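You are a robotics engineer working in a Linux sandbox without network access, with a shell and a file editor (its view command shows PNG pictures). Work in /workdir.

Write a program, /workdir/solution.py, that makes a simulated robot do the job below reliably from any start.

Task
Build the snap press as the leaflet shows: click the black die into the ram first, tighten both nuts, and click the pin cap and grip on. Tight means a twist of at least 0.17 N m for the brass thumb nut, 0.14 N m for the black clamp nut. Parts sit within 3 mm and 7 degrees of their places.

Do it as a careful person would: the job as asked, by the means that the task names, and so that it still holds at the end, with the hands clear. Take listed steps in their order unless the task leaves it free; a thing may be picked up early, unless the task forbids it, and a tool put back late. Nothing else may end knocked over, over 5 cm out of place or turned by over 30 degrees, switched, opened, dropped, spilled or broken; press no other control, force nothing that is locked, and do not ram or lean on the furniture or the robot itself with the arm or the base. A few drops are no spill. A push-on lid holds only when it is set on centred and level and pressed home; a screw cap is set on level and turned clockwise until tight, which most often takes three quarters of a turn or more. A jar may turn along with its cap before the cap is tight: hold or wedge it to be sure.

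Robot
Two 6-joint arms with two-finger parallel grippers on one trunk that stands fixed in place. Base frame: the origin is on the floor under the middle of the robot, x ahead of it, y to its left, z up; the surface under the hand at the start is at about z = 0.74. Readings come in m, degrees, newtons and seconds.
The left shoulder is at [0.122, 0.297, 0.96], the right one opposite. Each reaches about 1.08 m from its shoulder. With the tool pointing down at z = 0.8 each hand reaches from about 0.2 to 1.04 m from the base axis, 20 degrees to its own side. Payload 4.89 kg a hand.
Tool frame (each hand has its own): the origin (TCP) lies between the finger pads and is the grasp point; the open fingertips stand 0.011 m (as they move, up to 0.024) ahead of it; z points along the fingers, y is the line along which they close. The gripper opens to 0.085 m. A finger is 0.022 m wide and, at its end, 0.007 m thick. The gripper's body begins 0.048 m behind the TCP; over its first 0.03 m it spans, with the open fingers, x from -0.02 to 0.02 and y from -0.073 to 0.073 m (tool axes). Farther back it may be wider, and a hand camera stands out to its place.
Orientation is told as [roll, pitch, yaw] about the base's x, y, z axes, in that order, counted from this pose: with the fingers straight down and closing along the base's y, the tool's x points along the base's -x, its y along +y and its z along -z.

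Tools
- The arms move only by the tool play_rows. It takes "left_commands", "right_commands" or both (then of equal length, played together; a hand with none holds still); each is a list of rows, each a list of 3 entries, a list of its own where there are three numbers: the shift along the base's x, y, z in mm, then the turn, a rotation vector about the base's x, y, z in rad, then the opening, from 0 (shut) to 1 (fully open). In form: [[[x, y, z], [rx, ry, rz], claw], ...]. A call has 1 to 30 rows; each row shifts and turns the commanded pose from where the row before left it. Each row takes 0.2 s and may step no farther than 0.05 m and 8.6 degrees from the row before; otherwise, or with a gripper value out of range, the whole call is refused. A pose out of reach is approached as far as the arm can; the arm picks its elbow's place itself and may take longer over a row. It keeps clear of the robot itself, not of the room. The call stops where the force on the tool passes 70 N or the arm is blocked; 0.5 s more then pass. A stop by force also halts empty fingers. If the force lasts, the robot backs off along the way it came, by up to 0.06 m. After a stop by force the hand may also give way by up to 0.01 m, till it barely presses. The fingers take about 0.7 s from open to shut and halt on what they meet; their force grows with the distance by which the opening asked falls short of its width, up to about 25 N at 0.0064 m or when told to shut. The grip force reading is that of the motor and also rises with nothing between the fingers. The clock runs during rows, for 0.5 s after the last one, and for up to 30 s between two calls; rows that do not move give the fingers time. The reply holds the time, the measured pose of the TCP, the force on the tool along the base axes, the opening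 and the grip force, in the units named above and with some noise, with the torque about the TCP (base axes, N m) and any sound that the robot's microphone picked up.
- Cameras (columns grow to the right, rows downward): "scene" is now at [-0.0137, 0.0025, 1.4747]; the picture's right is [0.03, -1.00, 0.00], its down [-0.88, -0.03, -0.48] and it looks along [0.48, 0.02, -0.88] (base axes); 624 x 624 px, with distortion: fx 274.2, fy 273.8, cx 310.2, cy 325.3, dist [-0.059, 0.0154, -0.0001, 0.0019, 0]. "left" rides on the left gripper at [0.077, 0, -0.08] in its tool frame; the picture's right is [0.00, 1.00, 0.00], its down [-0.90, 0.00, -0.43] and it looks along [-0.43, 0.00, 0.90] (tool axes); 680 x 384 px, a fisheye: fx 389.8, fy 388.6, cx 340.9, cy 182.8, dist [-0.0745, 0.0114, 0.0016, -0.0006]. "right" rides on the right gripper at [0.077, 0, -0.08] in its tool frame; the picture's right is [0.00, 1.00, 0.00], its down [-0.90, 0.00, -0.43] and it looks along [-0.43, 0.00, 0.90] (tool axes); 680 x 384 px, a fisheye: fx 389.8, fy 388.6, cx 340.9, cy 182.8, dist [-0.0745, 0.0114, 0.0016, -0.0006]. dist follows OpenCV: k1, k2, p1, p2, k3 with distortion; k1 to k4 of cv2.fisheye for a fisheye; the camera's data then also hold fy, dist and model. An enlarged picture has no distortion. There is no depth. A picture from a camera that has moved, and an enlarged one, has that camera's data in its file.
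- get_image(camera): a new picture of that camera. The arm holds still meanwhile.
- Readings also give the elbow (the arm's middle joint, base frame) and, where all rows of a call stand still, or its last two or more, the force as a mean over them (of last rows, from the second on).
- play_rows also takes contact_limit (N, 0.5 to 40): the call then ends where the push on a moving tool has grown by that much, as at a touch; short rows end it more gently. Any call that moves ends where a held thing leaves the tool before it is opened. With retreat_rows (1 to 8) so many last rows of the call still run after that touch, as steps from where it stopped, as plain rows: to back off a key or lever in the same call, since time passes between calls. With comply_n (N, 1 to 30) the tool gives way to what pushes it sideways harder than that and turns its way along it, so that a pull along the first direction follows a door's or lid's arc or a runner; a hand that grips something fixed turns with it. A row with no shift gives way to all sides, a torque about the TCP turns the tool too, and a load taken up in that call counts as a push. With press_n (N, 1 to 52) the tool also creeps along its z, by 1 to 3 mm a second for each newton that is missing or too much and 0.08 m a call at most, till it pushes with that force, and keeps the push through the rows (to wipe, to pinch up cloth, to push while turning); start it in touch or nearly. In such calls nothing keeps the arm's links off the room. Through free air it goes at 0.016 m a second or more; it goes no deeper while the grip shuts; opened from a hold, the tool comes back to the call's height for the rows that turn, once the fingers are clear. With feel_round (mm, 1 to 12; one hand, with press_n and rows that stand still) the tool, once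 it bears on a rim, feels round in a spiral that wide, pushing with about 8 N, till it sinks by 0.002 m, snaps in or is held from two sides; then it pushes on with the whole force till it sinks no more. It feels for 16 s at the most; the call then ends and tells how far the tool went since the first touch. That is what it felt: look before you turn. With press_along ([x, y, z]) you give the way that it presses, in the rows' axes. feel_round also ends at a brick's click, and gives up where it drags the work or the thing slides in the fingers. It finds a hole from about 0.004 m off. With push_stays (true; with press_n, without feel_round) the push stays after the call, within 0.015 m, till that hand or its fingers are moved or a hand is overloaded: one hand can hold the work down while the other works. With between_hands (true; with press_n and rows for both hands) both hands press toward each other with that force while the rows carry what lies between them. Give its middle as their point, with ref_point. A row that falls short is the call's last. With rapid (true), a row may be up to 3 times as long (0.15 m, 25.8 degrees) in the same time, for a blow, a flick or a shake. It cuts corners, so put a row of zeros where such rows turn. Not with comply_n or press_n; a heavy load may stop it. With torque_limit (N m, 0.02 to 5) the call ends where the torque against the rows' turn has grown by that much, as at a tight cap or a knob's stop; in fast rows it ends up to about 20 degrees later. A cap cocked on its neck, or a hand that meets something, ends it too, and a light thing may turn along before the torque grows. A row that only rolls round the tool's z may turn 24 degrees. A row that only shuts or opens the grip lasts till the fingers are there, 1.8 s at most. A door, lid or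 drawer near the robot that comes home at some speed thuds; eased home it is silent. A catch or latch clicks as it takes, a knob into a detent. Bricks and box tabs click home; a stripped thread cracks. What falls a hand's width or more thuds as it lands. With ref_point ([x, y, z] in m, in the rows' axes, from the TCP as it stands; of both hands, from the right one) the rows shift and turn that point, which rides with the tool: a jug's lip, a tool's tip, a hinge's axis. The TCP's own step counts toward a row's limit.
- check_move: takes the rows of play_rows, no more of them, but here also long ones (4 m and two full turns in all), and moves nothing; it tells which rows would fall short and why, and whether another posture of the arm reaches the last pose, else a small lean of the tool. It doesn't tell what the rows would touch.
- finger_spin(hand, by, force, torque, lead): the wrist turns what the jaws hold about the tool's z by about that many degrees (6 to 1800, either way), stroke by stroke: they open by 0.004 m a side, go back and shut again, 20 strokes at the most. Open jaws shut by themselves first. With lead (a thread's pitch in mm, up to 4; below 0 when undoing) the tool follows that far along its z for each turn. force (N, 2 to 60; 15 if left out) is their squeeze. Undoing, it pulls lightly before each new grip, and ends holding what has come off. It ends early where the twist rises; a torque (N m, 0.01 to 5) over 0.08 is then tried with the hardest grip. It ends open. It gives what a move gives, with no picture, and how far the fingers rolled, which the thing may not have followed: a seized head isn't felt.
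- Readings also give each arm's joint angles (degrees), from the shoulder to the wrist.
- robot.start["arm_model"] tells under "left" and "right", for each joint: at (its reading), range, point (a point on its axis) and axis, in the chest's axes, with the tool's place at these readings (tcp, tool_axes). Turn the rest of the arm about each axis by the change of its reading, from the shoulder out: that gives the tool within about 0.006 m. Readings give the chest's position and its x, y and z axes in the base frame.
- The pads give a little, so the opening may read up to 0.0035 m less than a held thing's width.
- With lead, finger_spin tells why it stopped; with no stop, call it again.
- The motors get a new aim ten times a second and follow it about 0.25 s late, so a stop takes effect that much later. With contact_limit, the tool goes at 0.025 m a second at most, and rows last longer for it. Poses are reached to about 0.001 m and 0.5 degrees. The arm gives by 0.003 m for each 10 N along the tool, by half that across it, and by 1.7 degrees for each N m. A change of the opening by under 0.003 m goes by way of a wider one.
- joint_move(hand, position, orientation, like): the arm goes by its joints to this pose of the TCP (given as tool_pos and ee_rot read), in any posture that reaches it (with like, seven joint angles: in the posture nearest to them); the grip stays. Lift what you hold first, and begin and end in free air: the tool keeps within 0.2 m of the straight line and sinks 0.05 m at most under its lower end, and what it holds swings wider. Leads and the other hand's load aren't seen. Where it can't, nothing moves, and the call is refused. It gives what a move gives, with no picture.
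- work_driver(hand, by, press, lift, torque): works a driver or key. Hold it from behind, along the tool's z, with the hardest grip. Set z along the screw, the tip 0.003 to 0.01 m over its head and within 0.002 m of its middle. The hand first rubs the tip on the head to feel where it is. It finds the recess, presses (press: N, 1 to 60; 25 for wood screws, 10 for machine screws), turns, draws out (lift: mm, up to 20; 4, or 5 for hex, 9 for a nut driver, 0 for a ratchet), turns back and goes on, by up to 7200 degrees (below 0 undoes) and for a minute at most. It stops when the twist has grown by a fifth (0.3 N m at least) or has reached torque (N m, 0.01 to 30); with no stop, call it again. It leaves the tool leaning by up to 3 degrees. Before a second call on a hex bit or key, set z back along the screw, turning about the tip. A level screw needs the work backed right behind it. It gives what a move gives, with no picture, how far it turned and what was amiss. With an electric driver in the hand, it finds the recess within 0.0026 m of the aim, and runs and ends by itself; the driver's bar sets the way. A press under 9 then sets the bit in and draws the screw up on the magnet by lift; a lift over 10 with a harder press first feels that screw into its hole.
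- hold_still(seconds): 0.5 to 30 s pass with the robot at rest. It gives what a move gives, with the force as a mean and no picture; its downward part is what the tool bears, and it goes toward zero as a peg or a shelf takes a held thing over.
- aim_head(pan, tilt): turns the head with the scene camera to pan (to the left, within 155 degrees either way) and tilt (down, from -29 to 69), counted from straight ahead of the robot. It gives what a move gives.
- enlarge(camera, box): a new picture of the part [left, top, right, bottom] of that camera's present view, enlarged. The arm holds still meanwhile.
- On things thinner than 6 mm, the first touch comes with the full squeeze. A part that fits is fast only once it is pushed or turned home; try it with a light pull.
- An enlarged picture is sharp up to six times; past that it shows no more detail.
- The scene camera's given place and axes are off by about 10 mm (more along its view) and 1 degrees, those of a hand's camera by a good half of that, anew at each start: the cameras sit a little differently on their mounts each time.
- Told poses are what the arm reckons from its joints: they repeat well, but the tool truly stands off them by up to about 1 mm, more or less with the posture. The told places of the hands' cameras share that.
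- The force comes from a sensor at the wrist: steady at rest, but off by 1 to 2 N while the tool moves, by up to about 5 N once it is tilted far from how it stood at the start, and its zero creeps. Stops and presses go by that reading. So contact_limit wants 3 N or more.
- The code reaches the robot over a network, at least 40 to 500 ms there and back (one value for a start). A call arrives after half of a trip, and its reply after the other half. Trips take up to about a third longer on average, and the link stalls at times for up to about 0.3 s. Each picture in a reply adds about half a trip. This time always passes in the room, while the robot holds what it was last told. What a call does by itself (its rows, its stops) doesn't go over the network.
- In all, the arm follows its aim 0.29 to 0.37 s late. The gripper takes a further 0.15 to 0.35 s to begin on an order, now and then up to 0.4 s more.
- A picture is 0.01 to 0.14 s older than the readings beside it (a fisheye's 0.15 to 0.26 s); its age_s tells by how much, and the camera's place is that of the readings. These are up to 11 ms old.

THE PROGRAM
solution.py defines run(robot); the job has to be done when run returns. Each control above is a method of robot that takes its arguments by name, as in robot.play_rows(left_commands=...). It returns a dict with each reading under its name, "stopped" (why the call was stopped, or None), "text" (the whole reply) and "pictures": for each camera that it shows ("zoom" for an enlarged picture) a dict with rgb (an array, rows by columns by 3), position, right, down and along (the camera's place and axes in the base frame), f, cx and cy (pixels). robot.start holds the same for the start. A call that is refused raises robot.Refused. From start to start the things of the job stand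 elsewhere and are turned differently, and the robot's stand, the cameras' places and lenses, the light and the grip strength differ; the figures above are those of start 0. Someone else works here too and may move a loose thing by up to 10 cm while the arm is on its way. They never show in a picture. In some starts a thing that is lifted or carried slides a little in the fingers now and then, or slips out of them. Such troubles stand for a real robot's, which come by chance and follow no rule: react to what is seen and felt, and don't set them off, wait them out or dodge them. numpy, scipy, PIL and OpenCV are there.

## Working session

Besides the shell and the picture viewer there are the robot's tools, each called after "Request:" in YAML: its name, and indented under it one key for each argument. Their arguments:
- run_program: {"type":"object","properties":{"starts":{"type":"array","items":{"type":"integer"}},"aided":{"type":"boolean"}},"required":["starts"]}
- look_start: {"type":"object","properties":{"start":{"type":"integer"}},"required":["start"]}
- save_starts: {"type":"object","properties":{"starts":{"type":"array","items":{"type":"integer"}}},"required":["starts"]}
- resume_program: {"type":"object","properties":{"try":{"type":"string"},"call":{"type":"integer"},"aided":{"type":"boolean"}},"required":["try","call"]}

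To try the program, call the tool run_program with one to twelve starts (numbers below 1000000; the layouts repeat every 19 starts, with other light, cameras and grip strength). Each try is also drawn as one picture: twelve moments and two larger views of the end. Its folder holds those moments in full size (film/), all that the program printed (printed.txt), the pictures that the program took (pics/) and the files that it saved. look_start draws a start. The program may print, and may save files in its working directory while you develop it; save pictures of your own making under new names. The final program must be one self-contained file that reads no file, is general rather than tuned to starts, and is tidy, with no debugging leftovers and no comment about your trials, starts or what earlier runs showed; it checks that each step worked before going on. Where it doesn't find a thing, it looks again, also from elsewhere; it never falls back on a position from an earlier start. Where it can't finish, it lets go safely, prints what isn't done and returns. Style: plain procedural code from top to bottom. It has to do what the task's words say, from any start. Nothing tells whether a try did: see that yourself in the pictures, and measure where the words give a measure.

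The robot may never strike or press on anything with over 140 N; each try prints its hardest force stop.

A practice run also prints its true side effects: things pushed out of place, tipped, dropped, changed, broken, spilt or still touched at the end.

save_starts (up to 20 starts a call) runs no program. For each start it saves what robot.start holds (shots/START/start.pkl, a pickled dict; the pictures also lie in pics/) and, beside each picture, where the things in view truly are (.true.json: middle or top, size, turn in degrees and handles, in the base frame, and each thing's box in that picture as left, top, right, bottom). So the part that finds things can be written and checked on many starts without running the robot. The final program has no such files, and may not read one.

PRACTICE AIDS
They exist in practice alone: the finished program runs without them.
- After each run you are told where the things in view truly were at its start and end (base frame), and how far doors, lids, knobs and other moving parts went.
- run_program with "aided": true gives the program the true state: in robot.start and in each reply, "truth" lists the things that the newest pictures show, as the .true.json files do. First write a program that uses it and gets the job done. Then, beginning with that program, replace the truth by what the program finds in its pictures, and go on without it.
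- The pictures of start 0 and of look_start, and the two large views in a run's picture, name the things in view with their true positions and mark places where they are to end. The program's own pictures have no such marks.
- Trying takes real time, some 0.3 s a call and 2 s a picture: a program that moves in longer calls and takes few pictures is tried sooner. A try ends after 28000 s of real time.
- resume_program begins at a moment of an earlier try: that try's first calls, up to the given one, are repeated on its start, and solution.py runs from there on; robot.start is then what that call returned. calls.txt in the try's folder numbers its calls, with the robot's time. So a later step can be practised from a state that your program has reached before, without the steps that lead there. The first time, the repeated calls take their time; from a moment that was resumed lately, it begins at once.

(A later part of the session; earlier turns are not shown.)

```bash
cd /workdir; cat src/55_find.py src/60_plan.py
```

```text
# ---------------------------------------------------------------- finding parts

def middle(name, T):
    return apply(T, PARTS[name]["centre"])


def grounded(name, T, eye):
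    """T slid along the line of sight till the part rests on the board or table."""
    ray = middle(name, T) - eye
    for _ in range(2):
        points = apply(T, PARTS[name]["skin"])
        least, most = ((points[:, 2] - floor(points, rim)).min() for rim in (3, -3))
        T = shifted(T, -ray * (max(least, 0) + min(most, 0)) / ray[2])
    return T


def may_lean(name, T):
    """Whether the part lies over the board's edge or against one of its fittings."""
    points = apply(T, PARTS[name]["skin"])
    heights = np.r_[floor(points, 3), floor(points, -3)]
    low, high = points.min(0)[None], points.max(0)[None]
    return np.ptp(heights) > 1 or box_gap(apply(S["press"], S["fixed"][S["fixed"][:, 2] > 3]), low, high) < 4


def nearest_rest(name, T):
    """The least rotation that would lay the part in one of its resting poses."""
    down = -T[2, :3]
    ways = PARTS[name]["rests"]
    if PARTS[name]["spins"]:
        ways = [turn(Z, heading(down)) @ way for way in ways]
    return swing(T[:3, :3] @ min(ways, key=lambda way: angle(way, down)), -Z)


def fit(views, name, T, spread, reaches, screens=None):
    """The pose near T that fits the views best; spread is how far off T may be, in mm and degrees about the base's axes."""
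    centre = pose(middle(name, T))
    moved = lambda x: nudged(centre, x) @ inv(centre) @ T
    spread = np.r_[spread[:3], np.radians(spread[3:])]
    return moved(adjust(lambda x: [(view, PARTS[name]["shape"], moved(x), screens) for view in views], spread, reaches))


def likeness(view, name, T, screens=None, loose=False):
    """About 1 where the picture shows the part at T, and under 0.5 where it does not."""
    info, centre = PARTS[name], middle(name, T)
    scale = pixels_per_mm(view, centre)
    edges = support(view, info["shape"], T, screens, 0.3 + 0.35 / scale + 0.3 * (name == "spring")).mean()
    small = cropped(view, project(view, centre), (1.4 * info["size"] + 6) * scale, min(1, 45 / info["size"] / scale))
    body, colour = silhouette(small, info["shape"], T), hue(small, info["colour"])
    free = np.ones_like(body) if screens is None else 1 - silhouette(small, dict(tri=screens), np.eye(4))
    halo = (cv2.dilate(body, np.ones((11, 11))) - cv2.dilate(body, np.ones((3, 3)))) * free
    filled, spilt, clear = ((c * mask).sum() / (mask.sum() + 1) for c, mask in ((colour, body * free), (colour, halo), (hue(small, "ground"), halo)))
    shown = inside(view, project(view, apply(T, info["skin"]))).mean()
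    score = edges + 0.4 * (min(filled * (2.5 if info["colour"] == "steel" else 1.2), 1) - 1.5 * spilt) - loose * max(0.45 - clear, 0)
    return score * min(shown + 0.15, 1)


def identify(view, name, uv, window, screens=None, guess=None):
    """The likeness and the pose of the best fit of a loose part near the pixel uv."""
    info, eye = PARTS[name], view["T"][:3, 3]
    centred = lambda R, at: grounded(name, pose(spot_at(view, at, S["press"][2, 3]) - R @ info["centre"], R), eye)
    kinds = [[centred(turn(Z, yaw) @ swing(down, -Z), uv) for yaw in
              ([0] if info["spins"] and abs(down[2]) > 0.99 else range(0, 360, 12 if info["spins"] else 8))] for down in info["rests"]]
    if info["spins"] and any(may_lean(name, T) for kind in kinds for T in kind[::6]):
        kinds.append([centred(turn(Z, yaw) @ turn(Y, tilt), uv) for tilt in (20, 42, 65, 115, 140) for yaw in range(0, 360, 24)])
    kind_of = {id(T): k for k, kind in enumerate(kinds) for T in kind}
    ranked = scan(view, info["shape"], info["colour"], info["cloud"], sum(kinds, []), middle(name, kinds[0][0]), info["size"], window)
    tried, best = [], (-1, kinds[0][0])
    if guess is not None and ranked:
        ranked.append((ranked[0][0], guess, project(view, middle(name, guess)) - uv))
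    for rough, T, slide in ranked:
        kind, axes = kind_of.get(id(T), -1), T[:3, 2:3] if info["spins"] else T[:3, :3]
        alike = [other for k, other in tried if k == kind]
        if rough > ranked[0][0] - 0.2 and len(alike) < 3 - (len(tried) > 4) * 2 and all(np.abs(axes - other).max() > 0.3 for other in alike):
            tried.append((kind, axes))
            T = centred(T[:3, :3], uv + slide)
            lean = 15 if kind == len(info["rests"]) else 7 if kind < 0 or may_lean(name, T) else 0.2
            coarse = max(info["size"] / 11, 2)
            for reaches in ((coarse, coarse, coarse * 0.6), (coarse * 0.6, 1, 0.8, 0.6)):
                T = grounded(name, fit([view], name, T, [5, 5, 0.3, lean, lean, 10], reaches, screens), eye)
            tilt = np.degrees(np.linalg.norm(rotvec(nearest_rest(name, T))))
            best = max(best, (likeness(view, name, T, screens, True) - min(tilt, 10) * 0.008, T), key=lambda b: b[0])
    return best


def blobs(view, colour, known):
    """The middles, in pixels, and the areas, in square mm, of the patches of a colour outside the known mask."""
    scale = pixels_per_mm(view, spot_at(view, np.array(view["rgb"].shape[1::-1]) / 2, S["press"][2, 3]))
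    disc = lambda mm: cv2.getStructuringElement(cv2.MORPH_ELLIPSE, (int(mm * scale) | 1,) * 2)
    mask = (hue(view, colour) > 0.5).astype(np.uint8) * (1 - cv2.dilate(known, disc(4)))
    if colour == "steel":
        mask = cv2.morphologyEx(mask, cv2.MORPH_CLOSE, disc(2.5))
    mask = cv2.morphologyEx(cv2.morphologyEx(mask, cv2.MORPH_OPEN, disc(3.5)), cv2.MORPH_CLOSE, disc(7))
    _, _, stats, middles = cv2.connectedComponentsWithStats(mask)
    return [(uv, area / scale ** 2) for uv, area in zip(middles[1:], stats[1:, 4]) if area > 30 * scale ** 2]


def search(view, names, screens=None):
    """Looks for the named parts in an enlarged picture; returns the pose of each that it finds."""
    things = [(FRAME, S["press"]), (FITTINGS, S["press"])] + [(LEAFLET, T) for T in S["leaflets"]]
    things += [(PARTS[name]["shape"], T) for name, T in S["at"].items() if name not in names]
    things += [(dict(tri=screens), np.eye(4))] * (screens is not None)
    known, found = np.max([silhouette(view, *thing) for thing in things], axis=0), {}
    for colour in sorted({PARTS[name]["colour"] for name in names}):
        kin, spots = [name for name in names if PARTS[name]["colour"] == colour], blobs(view, colour, known)
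        scores, poses = np.zeros((len(kin), len(spots))), {}
        for i, j in np.ndindex(scores.shape):
            info, (uv, area) = PARTS[kin[i]], spots[j]
            share = area / np.sort(info["high"] - info["low"])[1:].prod()
            if (0.02 if colour == "steel" else 0.1) < share < 3.5:
                window = info["size"] * (0.9 if colour == "steel" or share < 0.35 else 0.45)
                scores[i, j], poses[i, j] = identify(view, kin[i], uv, window, screens)
        for i, j in sorted(zip(*linear_sum_assignment(scores * (scores > 0.68), maximize=True)), key=lambda ij: -scores[ij]):
            if scores[i, j] > 0.68 and not any(overlap(kin[i], poses[i, j], *other) for other in found.items()):
                found[kin[i]] = poses[i, j]
                S.setdefault("scores", {})[kin[i]] = scores[i, j]
    return found


def overlap(name, T, other, U):
    """Whether two parts at these poses would take up the same room."""
    near = lambda a, A, b, B: np.linalg.norm(apply(A, PARTS[a]["cloud"]) - middle(b, B), axis=1).min() < 12
    return near(name, T, other, U) or near(other, U, name, T)


def screens_for(view, *but):
    """The triangles of all that may hide something in the view: the frame, the fingers and every part but the named ones."""
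    things = [(PARTS[name]["shape"], T) for name, T in dict(S["at"], frame=S["press"]).items() if name not in but] + [(FITTINGS, S["press"])]
    tri = [apply(T, shape["tri"]) for shape, T in things]
    for hand, load in S["held"].items():
        T = view["tool"] if hand == view["camera"] else tool(hand)
        tri.append(finger_mesh(hand, T))
        if load and load[0] not in but:
            tri.append(apply(T @ load[1], PARTS[load[0]]["shape"]["tri"]))
    tri = np.vstack(tri)
    uv = project(view, tri)
    return tri[(uv.max(1) > 0).all(1) & (uv.min(1) < view["rgb"].shape[1::-1]).all(1)]


def scene_tiles():
    """Enlarged pictures from the scene camera that cover the board and the table around it."""
    return [close_view("scene", apply(S["press"], corners([x - 150, y - 145, 0], [x + 150, y + 145, 40])), 2)
            for x in (-140, 160) for y in (420, 140, -140, -420)]


def take_stock(view, names):
    """Looks for the named parts in a view, twice, as one part may hide another; returns those not found."""
    for _ in range(2):
        found = search(view, names, screens_for(view, *names)) if names else {}
        S["at"].update(found)
        names = [name for name in names if name not in found]
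        if not found:
            break
    return names


def take_viewpoint(hand, target, distance, yaws, slants):
    """Takes the hand's camera to the first place that it reaches of those from which it sees the target so; False if there is none."""
    cloud = obstacles(hand=OTHER[hand])
    for T in (viewpoint(hand, target, distance, yaw, slant) for slant in slants for yaw in yaws):
        if posture(hand, T)[0] > 3 and clearance(hand, T, 85, cloud) > 20 and travel(hand, T):
            set_claw(hand, 85)
            return True
    return False


def wide_view(hand):
    return close_view(hand, apply(tool(hand), corners([-200, -200, 81], [200, 200, 81])))


def seek(names):
    """Finds the named parts anew: with the scene camera, then with each hand's camera from several places."""
    for name in names:
        S["at"].pop(name, None)
    free = [hand for hand in HANDS if not S["held"][hand]]
    for hand in free:
        park(hand)
    names = take_stock(plan_view(scene_tiles(), [-285, -560], [300, 560], 1.6), names)
    for x, y in ((-170, 350), (-170, 90), (90, 350), (90, 130), (-60, 540), (-60, 230)):
        for hand in free:
            target = apply(S["press"], [x, SIDE[hand] * y, 0])
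            yaws = heading(target - S["arm"][hand]["base"]) + np.array([0, 45, -45, 90, -90, 135, -135])
            if names and take_viewpoint(hand, target, 360, yaws, (8, 20, 32)):
                names = take_stock(wide_view(hand), names)
                park(hand)
    if names:
        raise RuntimeError("not found: " + ", ".join(names))


def locate(names):
    """Seeks those of the named parts whose places are not known."""
    if set(names) - set(S["at"]):
        seek([name for name in names if name not in S["at"]])


def survey():
    """Finds the board, the leaflet and every part, and how the three cameras really sit."""
    for hand in HANDS:
        park(hand)
    order("aim_head", pan=0, tilt=56)
    S["press"] = find_board(whole_view("scene"))
    sight = S["press"][:3, 3] - S["lens"]["scene"]["T"][:3, 3]
    order("aim_head", pan=float(heading(sight)), tilt=float(90 - angle(sight, -Z)))
    view = whole_view("scene")
    S["press"] = find_board(view)
    for depth in (0, 30, -30):
        S["fix"]["scene"] = pose([0, 0, depth])
        view, = align_scene([view], (20, 14, 10, 7, 5, 4, 3), False)
        tiles = align_scene(scene_tiles(), (5, 3, 2, 1), True)
        if np.concatenate([support(*fixtures(tile, S["press"])[2], 0.6) for tile in tiles]).mean() > 0.6:
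            break
    else:
        raise RuntimeError("the board does not look as it should")
    plan = plan_view(tiles, [-285, -560], [300, 560], 1.6)
    S["mat"]["scene"] = tint(plan, mat_points())
    S["leaflets"] = [T for T in [find_leaflet(plan)] if T is not None]
    S["at"] = {name: S["press"] @ T for name, T in CRADLED.items()}
    missing = take_stock(plan, [name for name in PARTS if name not in (*CRADLED, "frame", "ram with die")])
    views = []
    for hand in HANDS:
        set_claw(hand, 85)
        for y, yaw, slant, distance in ((110, 0, 8, 400), (50, -80, 25, 340), (40, 0, 45, 330), (50, 80, 22, 340)):
            if travel(hand, viewpoint(hand, apply(S["press"], [-40, SIDE[hand] * y, 0]), distance, SIDE[hand] * yaw, slant)):
                views.append(wide_view(hand))
                S["mat"].setdefault(hand, tint(views[-1], mat_points()))
        park(hand)
    if len(S["mat"]) < 3 or align_hands(views, False) < 0.25:
        raise RuntimeError("the hands' cameras do not make out the frame")
    if missing:
        attempt(lambda: seek(missing))


# ---------------------------------------------------------------- choosing grasps

def grasps(name):
    """The ways to hold a part: tool poses in the part's axes, the part's widths there, and how poor each hold is."""
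    if name not in S["grasps"]:
        info, found = PARTS[name], []
        for (width, points, axes), lean in ((hold, lean) for hold in info["holds"] for lean in range(0, 360, 15)):
            endwise = info["spins"] and axes[2, 2] < 0.5
            if endwise and lean:
                continue
            R, reach, boxes = axes @ turn(Y, lean), tip(width), gripper(width + 2.4)
            spots, cloud, centre, options = points @ turn(Y, lean), info["cloud"] @ R, info["centre"] @ R, []
            low, high = spots.min(0), spots.max(0)
            step = max(3, (high[0] - low[0]) / 9)
            sideways = int(((high[0] - low[0]) / 2 + 7) / step)
            for x in (low[0] + high[0]) / 2 + step * np.arange(-sideways, sideways + 1):
                for z in np.arange(low[2] + 4, high[2] + 11, max(1.5, (high[2] - low[2]) / 12)) - reach:
                    on = spots[(abs(spots[:, 0] - x) < 10.5) & (abs(spots[:, 2] - z - reach + 18.5) < 17.5)]
                    if len(on) > 6:
                        mid = on.mean(0)
                        spread = np.sqrt(((on - mid) ** 2).sum(1).mean())
                        strain = info["grams"] * np.linalg.norm((centre - mid)[::2]) / (spread + 1) / 1000
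                        depth = z + reach - mid[2]
                        options.append((0.6 * max(4.5 - spread, 0) + strain + ((mid[0] - x) / 9) ** 2 + 0.5 * max(5.5 - depth, 0) + 0.02 * depth, x, z))
            for cost, x, z in options:
                local = cloud - [x, low[1], z]
                local[:, 1] = abs(local[:, 1])
                if cost < 4 and box_gap(local, boxes[:2, 0], boxes[:2, 1]) > 0.8 and box_gap(local, boxes[2:, 0], boxes[2:, 1]) > 3:
                    flips = (0,) if info["spins"] and not endwise else (0, 180)
                    found += [(pose(R @ [x, low[1], z], R @ turn(Z, flip)), width, cost + endwise) for flip in flips]
        S["grasps"][name] = [np.array(column) for column in zip(*found)]
    return S["grasps"][name]


def station(name, T, cloud, hands=HANDS, way=None, suits=None, extra=0.0):
    """What each hand and grasp costs with the part at T: lying loose, or in its place, which it enters along way (in mm).

    suits(tool poses, grasps) adds a cost of its own. The gaps to the cloud are looked into later, for the best ones only.
    """
    G, widths, _ = grasps(name)
    spins = np.array([T])
    if PARTS[name]["spins"]:
        T = T @ pose(axes=turn(Z, heading(T[2, :2]) * (abs(T[2, 2]) < 0.9999)))
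        spins = np.array([T @ pose(axes=turn(Z, a)) for a in range(0, 360, 15)])
    down, askew = (np.einsum("sj,gj->gs", spins[:, 2, :3], G[:, :3, i]) for i in (2, 1))
    g, s = np.nonzero((down < -0.45) & (abs(askew) < 0.24) if way is None else (down < 0.1) & ((abs(askew) < 0.4) | (name == "lever")))
    W = spins[s] @ G[g]
    base = (np.degrees(np.arccos(np.clip(-down[g, s], -1, 1))) / 42) ** 2 + 3 * abs(askew[g, s]) + extra
    for width in np.unique(widths):
        same = widths[g] == width
        room = np.minimum(headroom(W[same], width, 2), headroom(W[same], width + 9, None) - 2)
        base[same] += np.where(room < 1.2, np.inf, 0.3 * np.maximum(3 - room, 0))
    base = base + (suits(W, G[g]) if suits else 0)
    g, s, W, base = (a[np.isfinite(base)] for a in (g, s, W, base))
    cost = np.full((2, len(G), len(spins)), np.inf, np.float32)
    for hand in hands:
        spare, last, balls = posture(hand, W)
        spare = np.min([spare, posture(hand, W + pose(60 * Z) - np.eye(4))[0], (balls[..., 2].min(-1) - S["press"][2, 3] - 70) / 2], axis=0)
        over = np.maximum(-SIDE[hand] * W[:, 1, 3], -SIDE[hand] * balls[:, 1, 1])
        strained = np.maximum(25 - spare, 0) * 0.04 + np.maximum(10 - spare, 0) * 0.2 + (last / 150) ** 2 * 0.5 + np.maximum(over - 120, 0) / 70
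        cost[HANDS.index(hand), g, s] = base + np.where((spare < 2) | (over > 330), np.inf, strained)
    aside = apply(inv(S["press"]), middle(name, T))[1]
    return dict(spins=spins, cost=cost, best=cost.min(2), cloud=cloud, way=way, sure={}, across=np.where([[aside < 85], [aside > -85]], np.inf, 0))


def backed(W, by):
    return shifted(W, -by * W[:3, 2])


def look_into(name, place, h, g):
    """Adds the cost of tight gaps for a grasp's best turn at a station; True if that had been done already."""
    s = place["cost"][h, g].argmin()
    if (h, g, s) in place["sure"]:
        return True
    G, widths, _ = grasps(name)
    W, way = place["spins"][s] @ G[g], place["way"]
    if way is None:
        poses, opening, least = [W, backed(W, 14), backed(W, 35), backed(W, HOVER), shifted(W, 15 * Z), shifted(W, 45 * Z)], widths[g] + 7, 1.3
    else:
        poses, opening, least = [W, shifted(W, -way / 2), shifted(W, -way), backed(W, 14), backed(W, 35)], widths[g] + 8, 0.8
    gap = 99
    for T in poses:
        gap = min(gap, clearance(HANDS[h], T, opening, place["cloud"]))
        if gap < least or posture(HANDS[h], T)[0] < 1:
            gap = -np.inf
            break
    alike = lambda T: np.linalg.norm((T - W)[:3, 3]) < 130 and np.linalg.norm((T - W)[:3, :3]) < 0.7
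    if gap > 0 and (clearance(HANDS[h], W, widths[g], place["cloud"]) < least or any(hand == HANDS[h] and alike(T) for hand, T in S["barred"])):
        gap = -np.inf
    place["sure"][h, g, s] = W
    place["cost"][h, g, s] += 0.15 * max(3 + 7 * (way is None) - gap, 0) + 0.5 * max(5 * (way is None) - gap, 0) if gap > 0 else np.inf
    place["best"][h, g] = place["cost"][h, g].min()
    return False


def free_spots(name, cloud):
    """The roomiest places on the board, two on each side of the frame, not far from the middle of the robot."""
    local = apply(inv(S["press"]), cloud)
    tall = cKDTree(local[local[:, 2] > 2, :2])
    margin = min(PARTS[name]["size"], 45) + 14
    x, y = np.meshgrid(np.arange(-170 + margin, 111 - margin, 10), np.arange(-430 + margin, 431 - margin, 10))
    spots = np.c_[x.ravel(), y.ravel()]
    room = tall.query(spots)[0]
    world = apply(S["press"], np.c_[spots, 0 * room])
    worth = np.minimum(room, 100) - 0.1 * np.linalg.norm(world[:, :2] - [470, 0], axis=1)
    chosen = []
    for side in (1, -1, 1, -1):
        chosen.append(world[np.where(side * spots[:, 1] > 90, worth, -np.inf).argmax()])
        worth[np.linalg.norm(world - chosen[-1], axis=1) < 130] = -np.inf
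    return chosen


def resting(name, spot, down, yaw):
    R = turn(Z, yaw) @ swing(down, -Z)
    T = pose(spot - R @ PARTS[name]["centre"], R)
    return shifted(T, (spot[2] - apply(T, PARTS[name]["skin"])[:, 2].min()) * Z)


def stopovers(name, cloud, hands, downs=None, drop=0):
    """Stations at which the part can be set down on the board, or let go of drop mm above it."""
    info, places = PARTS[name], []
    tall = cKDTree(cloud[cloud[:, 2] > S["press"][2, 3] + 2, :2])
    for spot in free_spots(name, cloud):
        for down in downs or info["rests"]:
            upright = info["spins"] and abs(down[2]) > 0.99
            for yaw in [0] if upright else range(0, 360, 30):
                T = resting(name, spot, down, yaw)
                points = apply(T, info["skin"])
                foot = points[points[:, 2] < spot[2] + 0.7]
                tippy = (middle(name, T)[2] - spot[2]) / max(np.ptp(foot[:, :2], axis=0).max(), 1)
                if tippy < 3 and tall.query(points[:, :2])[0].min() > 14 and floor(points, -8).min() > spot[2] - 1:
                    places.append(station(name, shifted(T, drop * Z), cloud, hands, extra=0.3 * tippy + 0.3 * (info["spins"] and not upright)))
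    return places


def plan(name, goals, hands, own_side=False):
    """The first leg of the best way to take a part to one of the goal stations, with up to two stopovers.

    With own_side, the last leg begins on its hand's side of the frame.
    Returns the hand, the grasp's number, the tool's poses at both ends and whether the leg ends at a goal; None if there is no way.
    """
    cloud, poor = obstacles(name), grasps(name)[2]
    start, stops, drops = station(name, S["at"][name], cloud, hands), [], [0, 6]
    leaving = lambda place, layers, k: place["best"] + poor + layers[k] + (place["across"] if own_side and k == 0 else 0)
    for _ in range(6000):
        arrivals = [np.array([goal["best"] for goal in goals])]
        layers = [arrivals[0].min(0)]
        for k in range(2 * bool(stops)):
            arrivals.append(np.array([stop["best"] + leaving(stop, layers, k).min() + 2.5 for stop in stops]))
            layers.append(arrivals[-1].min(0))
        total = np.array([leaving(start, layers, k) for k in range(len(layers))])
        depth, h, g = np.unravel_index(total.argmin(), total.shape)
        if drops and np.isfinite(start["best"]).any() and total.min() > (7 if len(drops) == 2 else 40):
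            stops = stopovers(name, cloud, hands, drop=drops.pop(0))
            continue
        if not np.isfinite(total.min()):
            break
        legs = [(start, h, g)]
        for k in range(depth, -1, -1):
            place = (stops if k else goals)[arrivals[k][:, h, g].argmin()]
            legs.append((place, h, g))
            if k:
                h, g = np.unravel_index(leaving(place, layers, k - 1).argmin(), place["best"].shape)
                legs.append((place, h, g))
        if all([look_into(name, *leg) for leg in legs]):
            ends = [place["sure"][h, g, place["cost"][h, g].argmin()] for place, h, g in legs[:2]]
            S["last plan"] = round(total.min(), 1).item(), [(HANDS[h], round(angle(p["sure"][h, g, p["cost"][h, g].argmin()][:3, 2], -Z))) for p, h, g in legs]
            return HANDS[legs[0][1]], legs[0][2], ends[0], ends[1], depth == 0
    return None
```

```bash
cd /workdir; cat src/70_handle.py; cat dev/trace.py dev/full.py
```

```text
# ---------------------------------------------------------------- picking up, carrying and setting down

def box_of(name, T, margin=0):
    return apply(T, corners(PARTS[name]["low"] - margin, PARTS[name]["high"] + margin))


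def aligned(name, T, like):
    """The pose T of a round part, turned about its own axis so as to be nearest to the pose like."""
    if not PARTS[name]["spins"]:
        return T
    return pose(T[:3, 3], swing(like[:3, 2], T[:3, 2]) @ like[:3, :3])


def upending(name, T, like):
    """For a part that is the same either way up, the change that brings its pose T nearest to the pose like."""
    return EITHER_WAY_UP[name] if name in EITHER_WAY_UP and T[:3, 2] @ like[:3, 2] < 0 else np.eye(4)


def apart(name, T, U):
    """How far the points of a part are from each other, at most, between two of its poses."""
    points = PARTS[name]["skin"]
    return np.linalg.norm(apply(aligned(name, T, U), points) - apply(U, points), axis=1).max()


def look_at_loose(hand, name):
    """Measures a loose part afresh with the hand's camera; if it is not near its last place, it is sought everywhere."""
    old = S["at"][name]
    view = close_view(hand, box_of(name, old, 22))
    screens, eye, best = screens_for(view, name), view["T"][:3, 3], (0, old)
    points = apply(old, PARTS[name]["skin"])
    if (points[:, 2] - floor(points, 3)).min() > 4:
        T = fit([view], name, old, [3, 3, 0.7, 0.5, 0.5, 0.5], (4, 3, 2, 1, 0.6, 0.4), screens)
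        best = likeness(view, name, T, screens), T
    elif inside(view, project(view, middle(name, old))):
        best = identify(view, name, project(view, middle(name, old)), 8 + 0.15 * PARTS[name]["size"], screens, old)
        lean = 8 if may_lean(name, best[1]) else 0.2
        T = fit([view], name, best[1], [2, 2, 0.4 + 0.15 * lean, lean, lean, 3], (1, 0.7, 0.5, 0.4), screens)
        rest = nearest_rest(name, T)
        if np.linalg.norm(rotvec(rest)) < np.radians(3.5 if PARTS[name]["spins"] else 2):
            T = fit([view], name, grounded(name, turned(T, rest, middle(name, T)), eye), [2, 2, 0.4, 0.2, 0.2, 3], (0.7, 0.5, 0.4), screens)
        best = likeness(view, name, T, screens, True), T
    T = best[1] @ upending(name, best[1], old)
    if best[0] > (0.6 if apart(name, T, old) < 4 else 0.8):
        S["at"][name] = aligned(name, T, old) if angle(T[:3, 2], old[:3, 2]) < 45 else T
    else:
        del S["at"][name]
        if take_stock(wide_view(hand), [name]):
            seek([name])
    return apart(name, S["at"][name], old)


def holding(hand):
    """Whether the fingers still stand apart by the width of what they took."""
    return -5 < opening_of(hand) - S["width"][hand] < 2.5


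def look_in_hand(hand):
    """Measures how the part sits in the fingers; False, with the hand emptied, if it is no longer there."""
    name, H = S["held"][hand]
    if holding(hand):
        view = close_view(hand, box_of(name, tool(hand) @ H, 5))
        base, info, screens = view["tool"], PARTS[name], finger_mesh(hand, view["tool"])
        centre, best = pose(apply(H, info["centre"])), (0, None)
        for slid in (False, True):
            starts = [H]
            if slid:
                poses = [base @ turned(H, turn(Y, a), np.array([0, 0, tip(S["width"][hand]) - 7])) for a in range(-60, 61, 5)]
                ranked = scan(view, info["shape"], info["colour"], info["cloud"], poses, middle(name, base @ H), info["size"], 14)[:4]
                down = inv(base)[:3, :3] @ view["T"][:3, 1]
                starts = [shifted(inv(base) @ T, down * slide[1] / pixels_per_mm(view, middle(name, T))) for _, T, slide in ranked]
            for start in starts:
                moved = lambda x: nudged(centre, x) @ inv(centre) @ start
                spread = [6, 0.5, 6, 0.01, 0.1, 0.01] if slid else [1.2, 0.5, 1, 0.01, 0.04, 0.01]
                x = adjust(lambda x: [(view, info["shape"], base @ moved(x), screens)], spread, (2.5, 2, 1.4, 1, 0.7, 0.5, 0.35, 0.25))
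                best = max(best, (likeness(view, name, base @ moved(x), screens) - 0.03 * slid, moved(x)), key=lambda b: b[0])
            if best[0] > 0.85:
                break
        if best[0] > 0.5:
            S["held"][hand] = name, best[1]
        return True
    S["held"][hand], S["width"][hand] = None, 0
    return False


def grip(hand, width):
    """Shuts the fingers on something that wide; True if they met it."""
    S["width"][hand] = width
    set_claw(hand, width - 9)
    return holding(hand)


def ungrip(hand, by=8):
    """Opens the fingers by a little; what they held stays where it is."""
    if S["held"][hand]:
        name, H = S["held"][hand]
        S["at"][name] = tool(hand) @ H
    set_claw(hand, S["width"][hand] + by)
    S["held"][hand], S["width"][hand] = None, 0


def seize(hand, name, g, W):
    """Shuts the fingers on a part with grasp g, the tool about at W; False if it lies otherwise than thought, or is not met."""
    G, width, cloud = grasps(name)[0][g], grasps(name)[1][g], obstacles(name)
    room = lambda spare: min(headroom(W, width + spare, None) + 1, *(clearance(hand, backed(W, by), width + spare, cloud) for by in (0, 14, 35)))
    park(OTHER[hand])
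    S["claw"][hand] = width + next((spare for spare in (14, 10) if room(spare) > 4), 7)
    if not get_to(hand, backed(W, HOVER)) or look_at_loose(hand, name) > 4 + 0.04 * PARTS[name]["size"]:
        return False
    T = aligned(name, S["at"][name], W @ inv(G))
    W = shifted(T @ G, max(1.2 - headroom(T @ G, width, 2), 0) * Z)
    if not can_finish(hand, W):
        return False
    play(hand, [backed(W, 24)], stride=30)
    if play(hand, [W], stride=5, contact_limit=7)["stopped"] or not grip(hand, width):
        back_off(hand, name)
        return False
    del S["at"][name]
    H = inv(tool(hand)) @ T
    H = turned(H, swing(H[:3, :3] @ G[:3, 1], Y), np.zeros(3))
    S["held"][hand] = name, shifted(H, -apply(H, G[:3, 3])[1] * Y)
    return True


def back_off(hand, name):
    """Opens the fingers after a grasp that failed, and looks where the part is now."""
    set_claw(hand, max(S["claw"][hand], opening_of(hand) + 14))
    S["width"][hand] = 0
    play(hand, [backed(S["aim"][hand], HOVER)], stride=25)
    look_at_loose(hand, name)


def seat_of(name, base=None):
    """A part's pose in its place, the way in, and how many mm before its seat it enters."""
    on, offset, way, depth, _ = SEATS[name]
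    base = pose_of(on) if base is None else base
    return base @ offset, base[:3, :3] @ way, depth


def pose_of(name):
    return S["press"] if name == "frame" else S["at"][name]


def engaged(name, T):
    """Whether a part at T is in its place, or part of the way in."""
    if name not in SEATS or SEATS[name][0] not in (*S["at"], "frame"):
        return False
    seat, way, depth = seat_of(name)
    return apart(name, T @ upending(name, T, seat), seat) < depth + 3 and np.linalg.norm(np.cross(middle(name, T) - middle(name, seat), way)) < 5


def draw_out(hand):
    """Draws the held part back out of its place."""
    name, H = S["held"][hand]
    seat, way, depth = seat_of(name)
    shift_by(hand, -(middle(name, tool(hand) @ H) - middle(name, seat)) @ way * way - (depth + 15) * way, 4)


def take(hand, name, g, W):
    """Picks a part up; False if it did not come along."""
    if not seize(hand, name, g, W):
        return False
    W, T = S["aim"][hand], tool(hand) @ S["held"][hand][1]
    S["taken"][hand] = W
    if engaged(name, T):
        draw_out(hand)
    else:
        play(hand, [shifted(W, h * Z) for h in (2, 5, 12, 45)], stride=15)
    if not look_in_hand(hand):
        S["at"][name] = T
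        back_off(hand, name)
    return bool(S["held"][hand])


def carry(hand, W):
    """Takes the held part to the tool pose W and measures it there; False if there is no way, or if it fell and had to be sought."""
    name = S["held"][hand][0]
    try:
        arrived = get_to(hand, W)
    except RuntimeError:
        if holding(hand):
            raise
    if look_in_hand(hand):
        return arrived
    seek([name])
    return False


def feel_down(hand):
    """Lowers the held part by small steps till it bears on something, and lets go of it."""
    name, idle = S["held"][hand][0], force_on(hand)
    for _ in range(18):
        shift_by(hand, -0.55 * Z, rest=2)
        if (force_on(hand) - idle)[2] > 1.4:
            break
    ungrip(hand, 12)
    S["at"][name] = grounded(name, S["at"][name], middle(name, S["at"][name]) + Z)
    play(hand, [backed(S["aim"][hand], 12), backed(S["aim"][hand], HOVER)], stride=15)
    look_at_loose(hand, name)


def set_down(hand, W):
    """Lowers the held part on to the board with the tool about at W, lets go and backs away; False if it is still in the hand."""
    name, H = S["held"][hand]
    T = W @ H
    if carry(hand, shifted(W, 30 * Z)):
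        H = S["held"][hand][1]
        T = turned(W @ H, nearest_rest(name, W @ H), middle(name, T))
        if name == "ram with die":
            T = turned(T, swing(T[:3, 2], T[:3, 2] + 0.07 * Z), middle(name, T))  # A push from the side would unlatch the die.
        gap = min(apply(T, PARTS[name]["skin"])[:, 2].min() - S["press"][2, 3], headroom(T @ inv(H), S["width"][hand], 3))
        W = shifted(T @ inv(H), (3 - gap) * Z)
        play(hand, [shifted(W, 6 * Z), shifted(W, 4 * Z), shifted(W, 2 * Z), W], stride=5, twist=4, rest=3, contact_limit=7)
        feel_down(hand)
    return not S["held"][hand]


def lay_aside(hand):
    """Sets what the hand holds down on a free spot, turned as it was when it was taken, or else on what is under it."""
    if S["held"][hand]:
        name, H = S["held"][hand]
        cloud, W = obstacles(), S["taken"][hand]
        for spot in sorted(free_spots(name, cloud), key=lambda spot: -SIDE[hand] * (spot - S["press"][:3, 3])[1]) + [middle(name, W @ H)]:
            there = shifted(W, (spot - middle(name, W @ H)) * [1, 1, 0])
            if posture(hand, there)[0] > 1 and clearance(hand, there, S["width"][hand] + 12, cloud) > 1 and set_down(hand, there):
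                return
        shift_by(hand, (TABLE - tool(hand)[2, 3]) * Z, 3, contact_limit=6)
        feel_down(hand)


def make_room(name, hands):
    """Moves the nearest loose neighbour of a part that no hand can get at to a free spot."""
    gaps = {other: cKDTree(apply(T, PARTS[other]["cloud"])).query(apply(S["at"][name], PARTS[name]["skin"]))[0].min()
            for other, T in S["at"].items() if other != name and not engaged(other, T)}
    for other in sorted((other for other in gaps if gaps[other] < 75), key=gaps.get):
        leg = plan(other, stopovers(other, obstacles(), hands), hands)
        if leg:
            return take(leg[0], other, *leg[1:3]) and (set_down(leg[0], leg[3]) or lay_aside(leg[0]))
    raise RuntimeError(f"no hand can take the {name} to its place")


def bring(name, goals, pick=True):
    """Gets the part into a hand so that it can go to one of goals(); returns the hand and the tool's pose at that goal.

    Without pick, the part is only laid where a hand can take it up in that way while the other one is busy at the frame.
    """
    latched, hands = S["clicked"], [hand for hand in HANDS if hand != S["busy"]]
    for _ in range(12):
        locate([name])
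        leg = plan(name, goals(), hands, bool(S["busy"]) or not pick)
        if not leg:
            make_room(name, hands)
            continue
        hand, g, W, then, last = leg
        if last and not pick:
            return hand, then
        if take(hand, name, g, W):
            if last:
                return hand, then
            if not set_down(hand, then):
                lay_aside(hand)
        if latched and not S["clicked"]:
            raise RuntimeError(f"a latch came undone as the {name} was moved")
    raise RuntimeError(f"the {name} cannot be picked up")
# ---- tracing
LOG=dict(calls=0,views=0,marks=[],verbose=False)
_order,_close_view,_plan,_likeness,_look_in_hand,_look_at_loose=order,close_view,plan,likeness,look_in_hand,look_at_loose
def say(*a): print(*a,flush=True); open('log.txt','a').write(' '.join(str(x) for x in a)+'\n')
def note(*a): open('log.txt','a').write(f"  [{LOG['calls']} {S['reading']['clock']:.0f}s] "+' '.join(str(x) for x in a)+'\n')
def local(T): return apply(inv(S['press']),T[:3,3])
def order(name,**k):
    LOG['calls']+=1
    r=_order(name,**k)
    if name=='check_move' and 'fall short' in r['text']: note('check_move',r['text'][-230:].replace('\n',' '))
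    if name not in('enlarge','get_image','check_move','aim_head') and (r['stopped'] or r.get('heard') or (set(k)-{'left_commands','right_commands','torque_limit','seconds'} and k.get('contact_limit')!=7)):
        h=LOG['hand']=k.get('hand') or ('left' if 'left_commands' in k else 'right' if 'right_commands' in k else LOG.get('hand','right'))
        note(name,h,{a:b for a,b in k.items() if 'commands' not in a and a!='hand'},'at',local(tool(h)),'F',force_on(h),'M',np.array(r[h+'_torque']),'op %.1f'%opening_of(h),
             {a:str(b)[:50 if a=='stopped' else 200] for a,b in r.items() if b and not a.startswith(('left','right','chest','head','stopped ')) and a not in('text','pictures','truth','clock')})
    return r
def close_view(*a,**k):
    v=_close_view(*a,**k); LOG['views']+=1; v['id']=LOG['views']; keep(f"v{v['id']}",v); LOG['view']=v; return v
def mark(name,T,text=''):
    LOG['marks'].append((LOG['view']['id'],name,T,text)); pickle.dump(LOG['marks'],open('marks.pkl','wb'))
def plan(name,*a):
    t=time.time(); r=_plan(name,*a); note('plan',name,r and S['last plan'],'%.1fs'%(time.time()-t)); return r
def look_in_hand(h):
    n,H=S['held'][h]; ok=_look_in_hand(h)
    if ok:
        v=LOG['view']; H2=S['held'][h][1]; l=_likeness(v,n,v['tool']@H2,finger_mesh(h,v['tool']))
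        note('in hand',n,'v%d'%v['id'],'l %.2f'%l,'mid',middle(n,H2),'d',middle(n,H2)-middle(n,H),np.degrees(rotvec(H2[:3,:3]@H[:3,:3].T)),'op %.1f'%opening_of(h),'Fz %.1f'%force_on(h)[2],'tool',(inv(tool(h))@v['tool'])[:3,3]); mark(n,v['tool']@H2,'held %.2f'%l)
    else: say('LOST',n,opening_of(h))
    return ok
def look_at_loose(h,n):
    old=S['at'][n]; d=_look_at_loose(h,n); v=LOG['view']; T=S['at'][n]; l=_likeness(v,n,T,screens_for(v,n))
    note('loose',n,'v%d'%v['id'],'l %.2f'%l,'moved %.1f'%d,middle(n,T)-middle(n,old),'at',local(T),'tilt %.1f'%angle(T[:3,2],Z)); mark(n,T,'loose %.2f'%l); return d
def checkpoint(name):
    order('hold_still',seconds=0.5); S['log']=(LOG['calls'],LOG['views']); dump(name); say('==',name,'call',LOG['calls'],'t %.0f'%S['reading']['clock'])
def restore(robot,path):
    S.clear(); S.update(pickle.load(open(path,'rb'))); S.update(robot=robot,reading=robot.start); LOG['calls'],LOG['views']=S['log']; S['stand']=surface(STAND,20); S.setdefault('idle',{}); S.setdefault('barred',[]); S.setdefault('taken',{}); S.setdefault('clicked',False)

_play=play
def play(hand,path,*a,**k):
    r=_play(hand,path,*a,**k)
    if LOG['verbose']: note('play',hand,'off',tool(hand)[:3,3]-path[-1][:3,3],np.degrees(rotvec(tool(hand)[:3,:3]@path[-1][:3,:3].T)),'F',force_on(hand),'op %.1f'%opening_of(hand))
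    return r
_sight,_slide_in,_vantage=sight,slide_in,vantage
def vantage(h,n,hover):
    T=_vantage(h,n,hover); note('vantage',n,(T-hover)[:3,3],'tool z',hover[:3,2],'x',hover[:3,0]); return T
def sight(h,n):
    on=SEATS[n][0]; old=pose_of(on); T=_sight(h,n); v=LOG['view']; s=support(v,PARTS[on]['shape'],T,screens_for(v,on))
    note('sight',on,'v%d'%v['id'],'s %.2f n %d'%(s.mean(),len(s)),'d seat',(seat_of(n,T)[0]-seat_of(n,old)[0])[:3,3],np.degrees(rotvec(T[:3,:3]@old[:3,:3].T))); mark(on,T,'sight %.2f'%s.mean()); return T
def slide_in(h,seat,*a,**k):
    r=_slide_in(h,seat,*a,**k); n,H=S['held'][h]; note('slid',n,r,'off',(tool(h)@H-seat)[:3,3],'origin',local(tool(h)@H),'load',force_on(h)-S['idle'][h]); return r
install.__defaults__=(slide_in,None,None)
_confirm,_pinch_round,_line_up_eye,_fit=confirm,pinch_round,line_up_eye,fit
def confirm(h,n):
    seat=seat_of(n)[0]; old=S['at'][n]; k=LOG['views']+1
    try: _confirm(h,n)
    finally:
        v=loadv('v%d'%k); T=S['at'].get(n,old); s=support(v,PARTS[n]['shape'],T,screens_for(v,n),0.5); LOG['view']=v
        note('confirm',n,'v%d'%k,'s %.2f n %d'%(s.mean(),len(s)),local(T),'off seat',middle(n,T)-middle(n,seat),'tilt %.1f'%angle(T[:3,2],seat[:3,2]),'yaw %.1f'%wrap(heading(T[:3,0])-heading(seat[:3,0]))); mark(n,T,'confirm')
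_move_both=move_both
def move_both(by):
    _move_both(by); LOG.setdefault('pinch',[]).append('/'.join('%.0f,%.0f'%tuple((force_on(h)-S['idle'][h])@S['press'][:3,:2]*[-SIDE[h],SIDE[h]]) for h in HANDS))
def pinch_round(*a):
    LOG['pinch']=[]; r=_pinch_round(*a); note('pinch',a,'%.3f'%r,*LOG['pinch']); return r
def fit(views,n,T,*a,**k):
    U=_fit(views,n,T,*a,**k)
    if LOG.get('fits'): note('  fit',n,'v%d'%views[0]['id'],local(U),'d',(U-T)[:3,3],np.degrees(rotvec(U[:3,:3]@T[:3,:3].T))); mark(n,U,'fit')
    return U
def line_up_eye():
    LOG['fits']=True
    try: _line_up_eye()
    finally: LOG['fits']=False
def shot(h,n,T=None):
    T=S['at'][n] if T is None else T; v=close_view(h,box_of(n,T,12)); sc=screens_for(v,n); U=fit([v],n,T,[1.5,1.5,1.5,2,2,2],(3,2,1.4,1,.7,.5),sc)
    note('shot',n,'v%d'%v['id'],'l %.2f'%_likeness(v,n,U,sc),local(U),'d',(U-T)[:3,3],np.degrees(rotvec(U[:3,:3]@T[:3,:3].T))); mark(n,U,'shot'); return U
def stereo(hand,names,at=(-20,0,120),dist=230,ways=((-80,50),(-30,45),(0,20))):
    views=[]
    for yaw,slant in ways:
        if travel(hand,viewpoint(hand,apply(S['press'],at),dist,SIDE[hand]*yaw,slant)):
            views.append(close_view(hand,np.vstack([box_of(n,S['at'][n],5) for n in names])))
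            for n in names:
                v=views[-1]; T=fit([v],n,S['at'][n],[1.5,1.5,1.5,2,2,2],(3,2,1.4,1,.7,.5),screens_for(v,n)); note('  one',n,local(T),np.degrees(rotvec(T[:3,:3]@seat_of(n)[0][:3,:3].T))); mark(n,T,'stereo')
    for n in names:
        T0=S['at'][n]; c=pose(middle(n,T0)); moved=lambda x:nudged(c,x)@inv(c)@T0
        T=moved(adjust(lambda x:[(v,PARTS[n]['shape'],moved(x),screens_for(v,n)) for v in views],[2,2,2,.03,.03,.03],(3,2,1.4,1,.7,.5)))
        note('stereo',n,local(T),np.degrees(rotvec(T[:3,:3]@seat_of(n)[0][:3,:3].T))); S['at'][n]=T
_push_home=push_home
def push_home(h,W,way,push):
    k=LOG['calls']; r=_push_home(h,W,way,push); note('push','short %.1f'%r,'calls',LOG['calls']-k,'aside',(tool(h)-W)[:3,3]+r*way,'load',force_on(h)-S['idle'][h]); return r
_get_to,_make_room,_lay_aside=get_to,make_room,lay_aside
def get_to(h,g):
    r=_get_to(h,g)
    if not r: note('NOWAY',h,local(g),g[:3,2]); S['goal']=(h,g); dump('noway%d'%LOG['calls'])
    return r
def make_room(n,h):
    note('ROOM',n,local(S['at'][n])); dump('room%d'%LOG['calls']); return _make_room(n,h)
def lay_aside(h):
    if S['held'][h]: note('ASIDE',S['held'][h][0])
    return _lay_aside(h)
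import traceback
_perform=perform
def attempt(action):
    try: action(); return True
    except (RuntimeError,S['robot'].Refused) as e:
        say('TROUBLE',LOG['calls'],str(e)[:150]); open('log.txt','a').write(traceback.format_exc()[-1500:]); dump('trouble%d'%LOG['calls']); return False
def perform(step):
    ok=_perform(step); n=[w for w,s in STEPS if s is step][0]; k=[s for w,s in STEPS].index(step)
    order('hold_still',seconds=0.5); S['log']=(LOG['calls'],LOG['views']); dump('step%d'%k); note('==',k,n,ok); return ok
_seek=seek
def seek(names):
    note('SEEK',names)
    _seek(names); note('sought',{n:(local(S['at'][n]).round().tolist(),round(angle(S['at'][n][:3,2],Z)),round(S['scores'][n],2).item()) for n in names})
def carry_on(robot,path,first,last=99):
    restore(robot,path)
    for words,step in STEPS[first:last+1]:
        if not perform(step): say('NOT DONE',words); return
    attempt(free_hands); say('BUILT')
```

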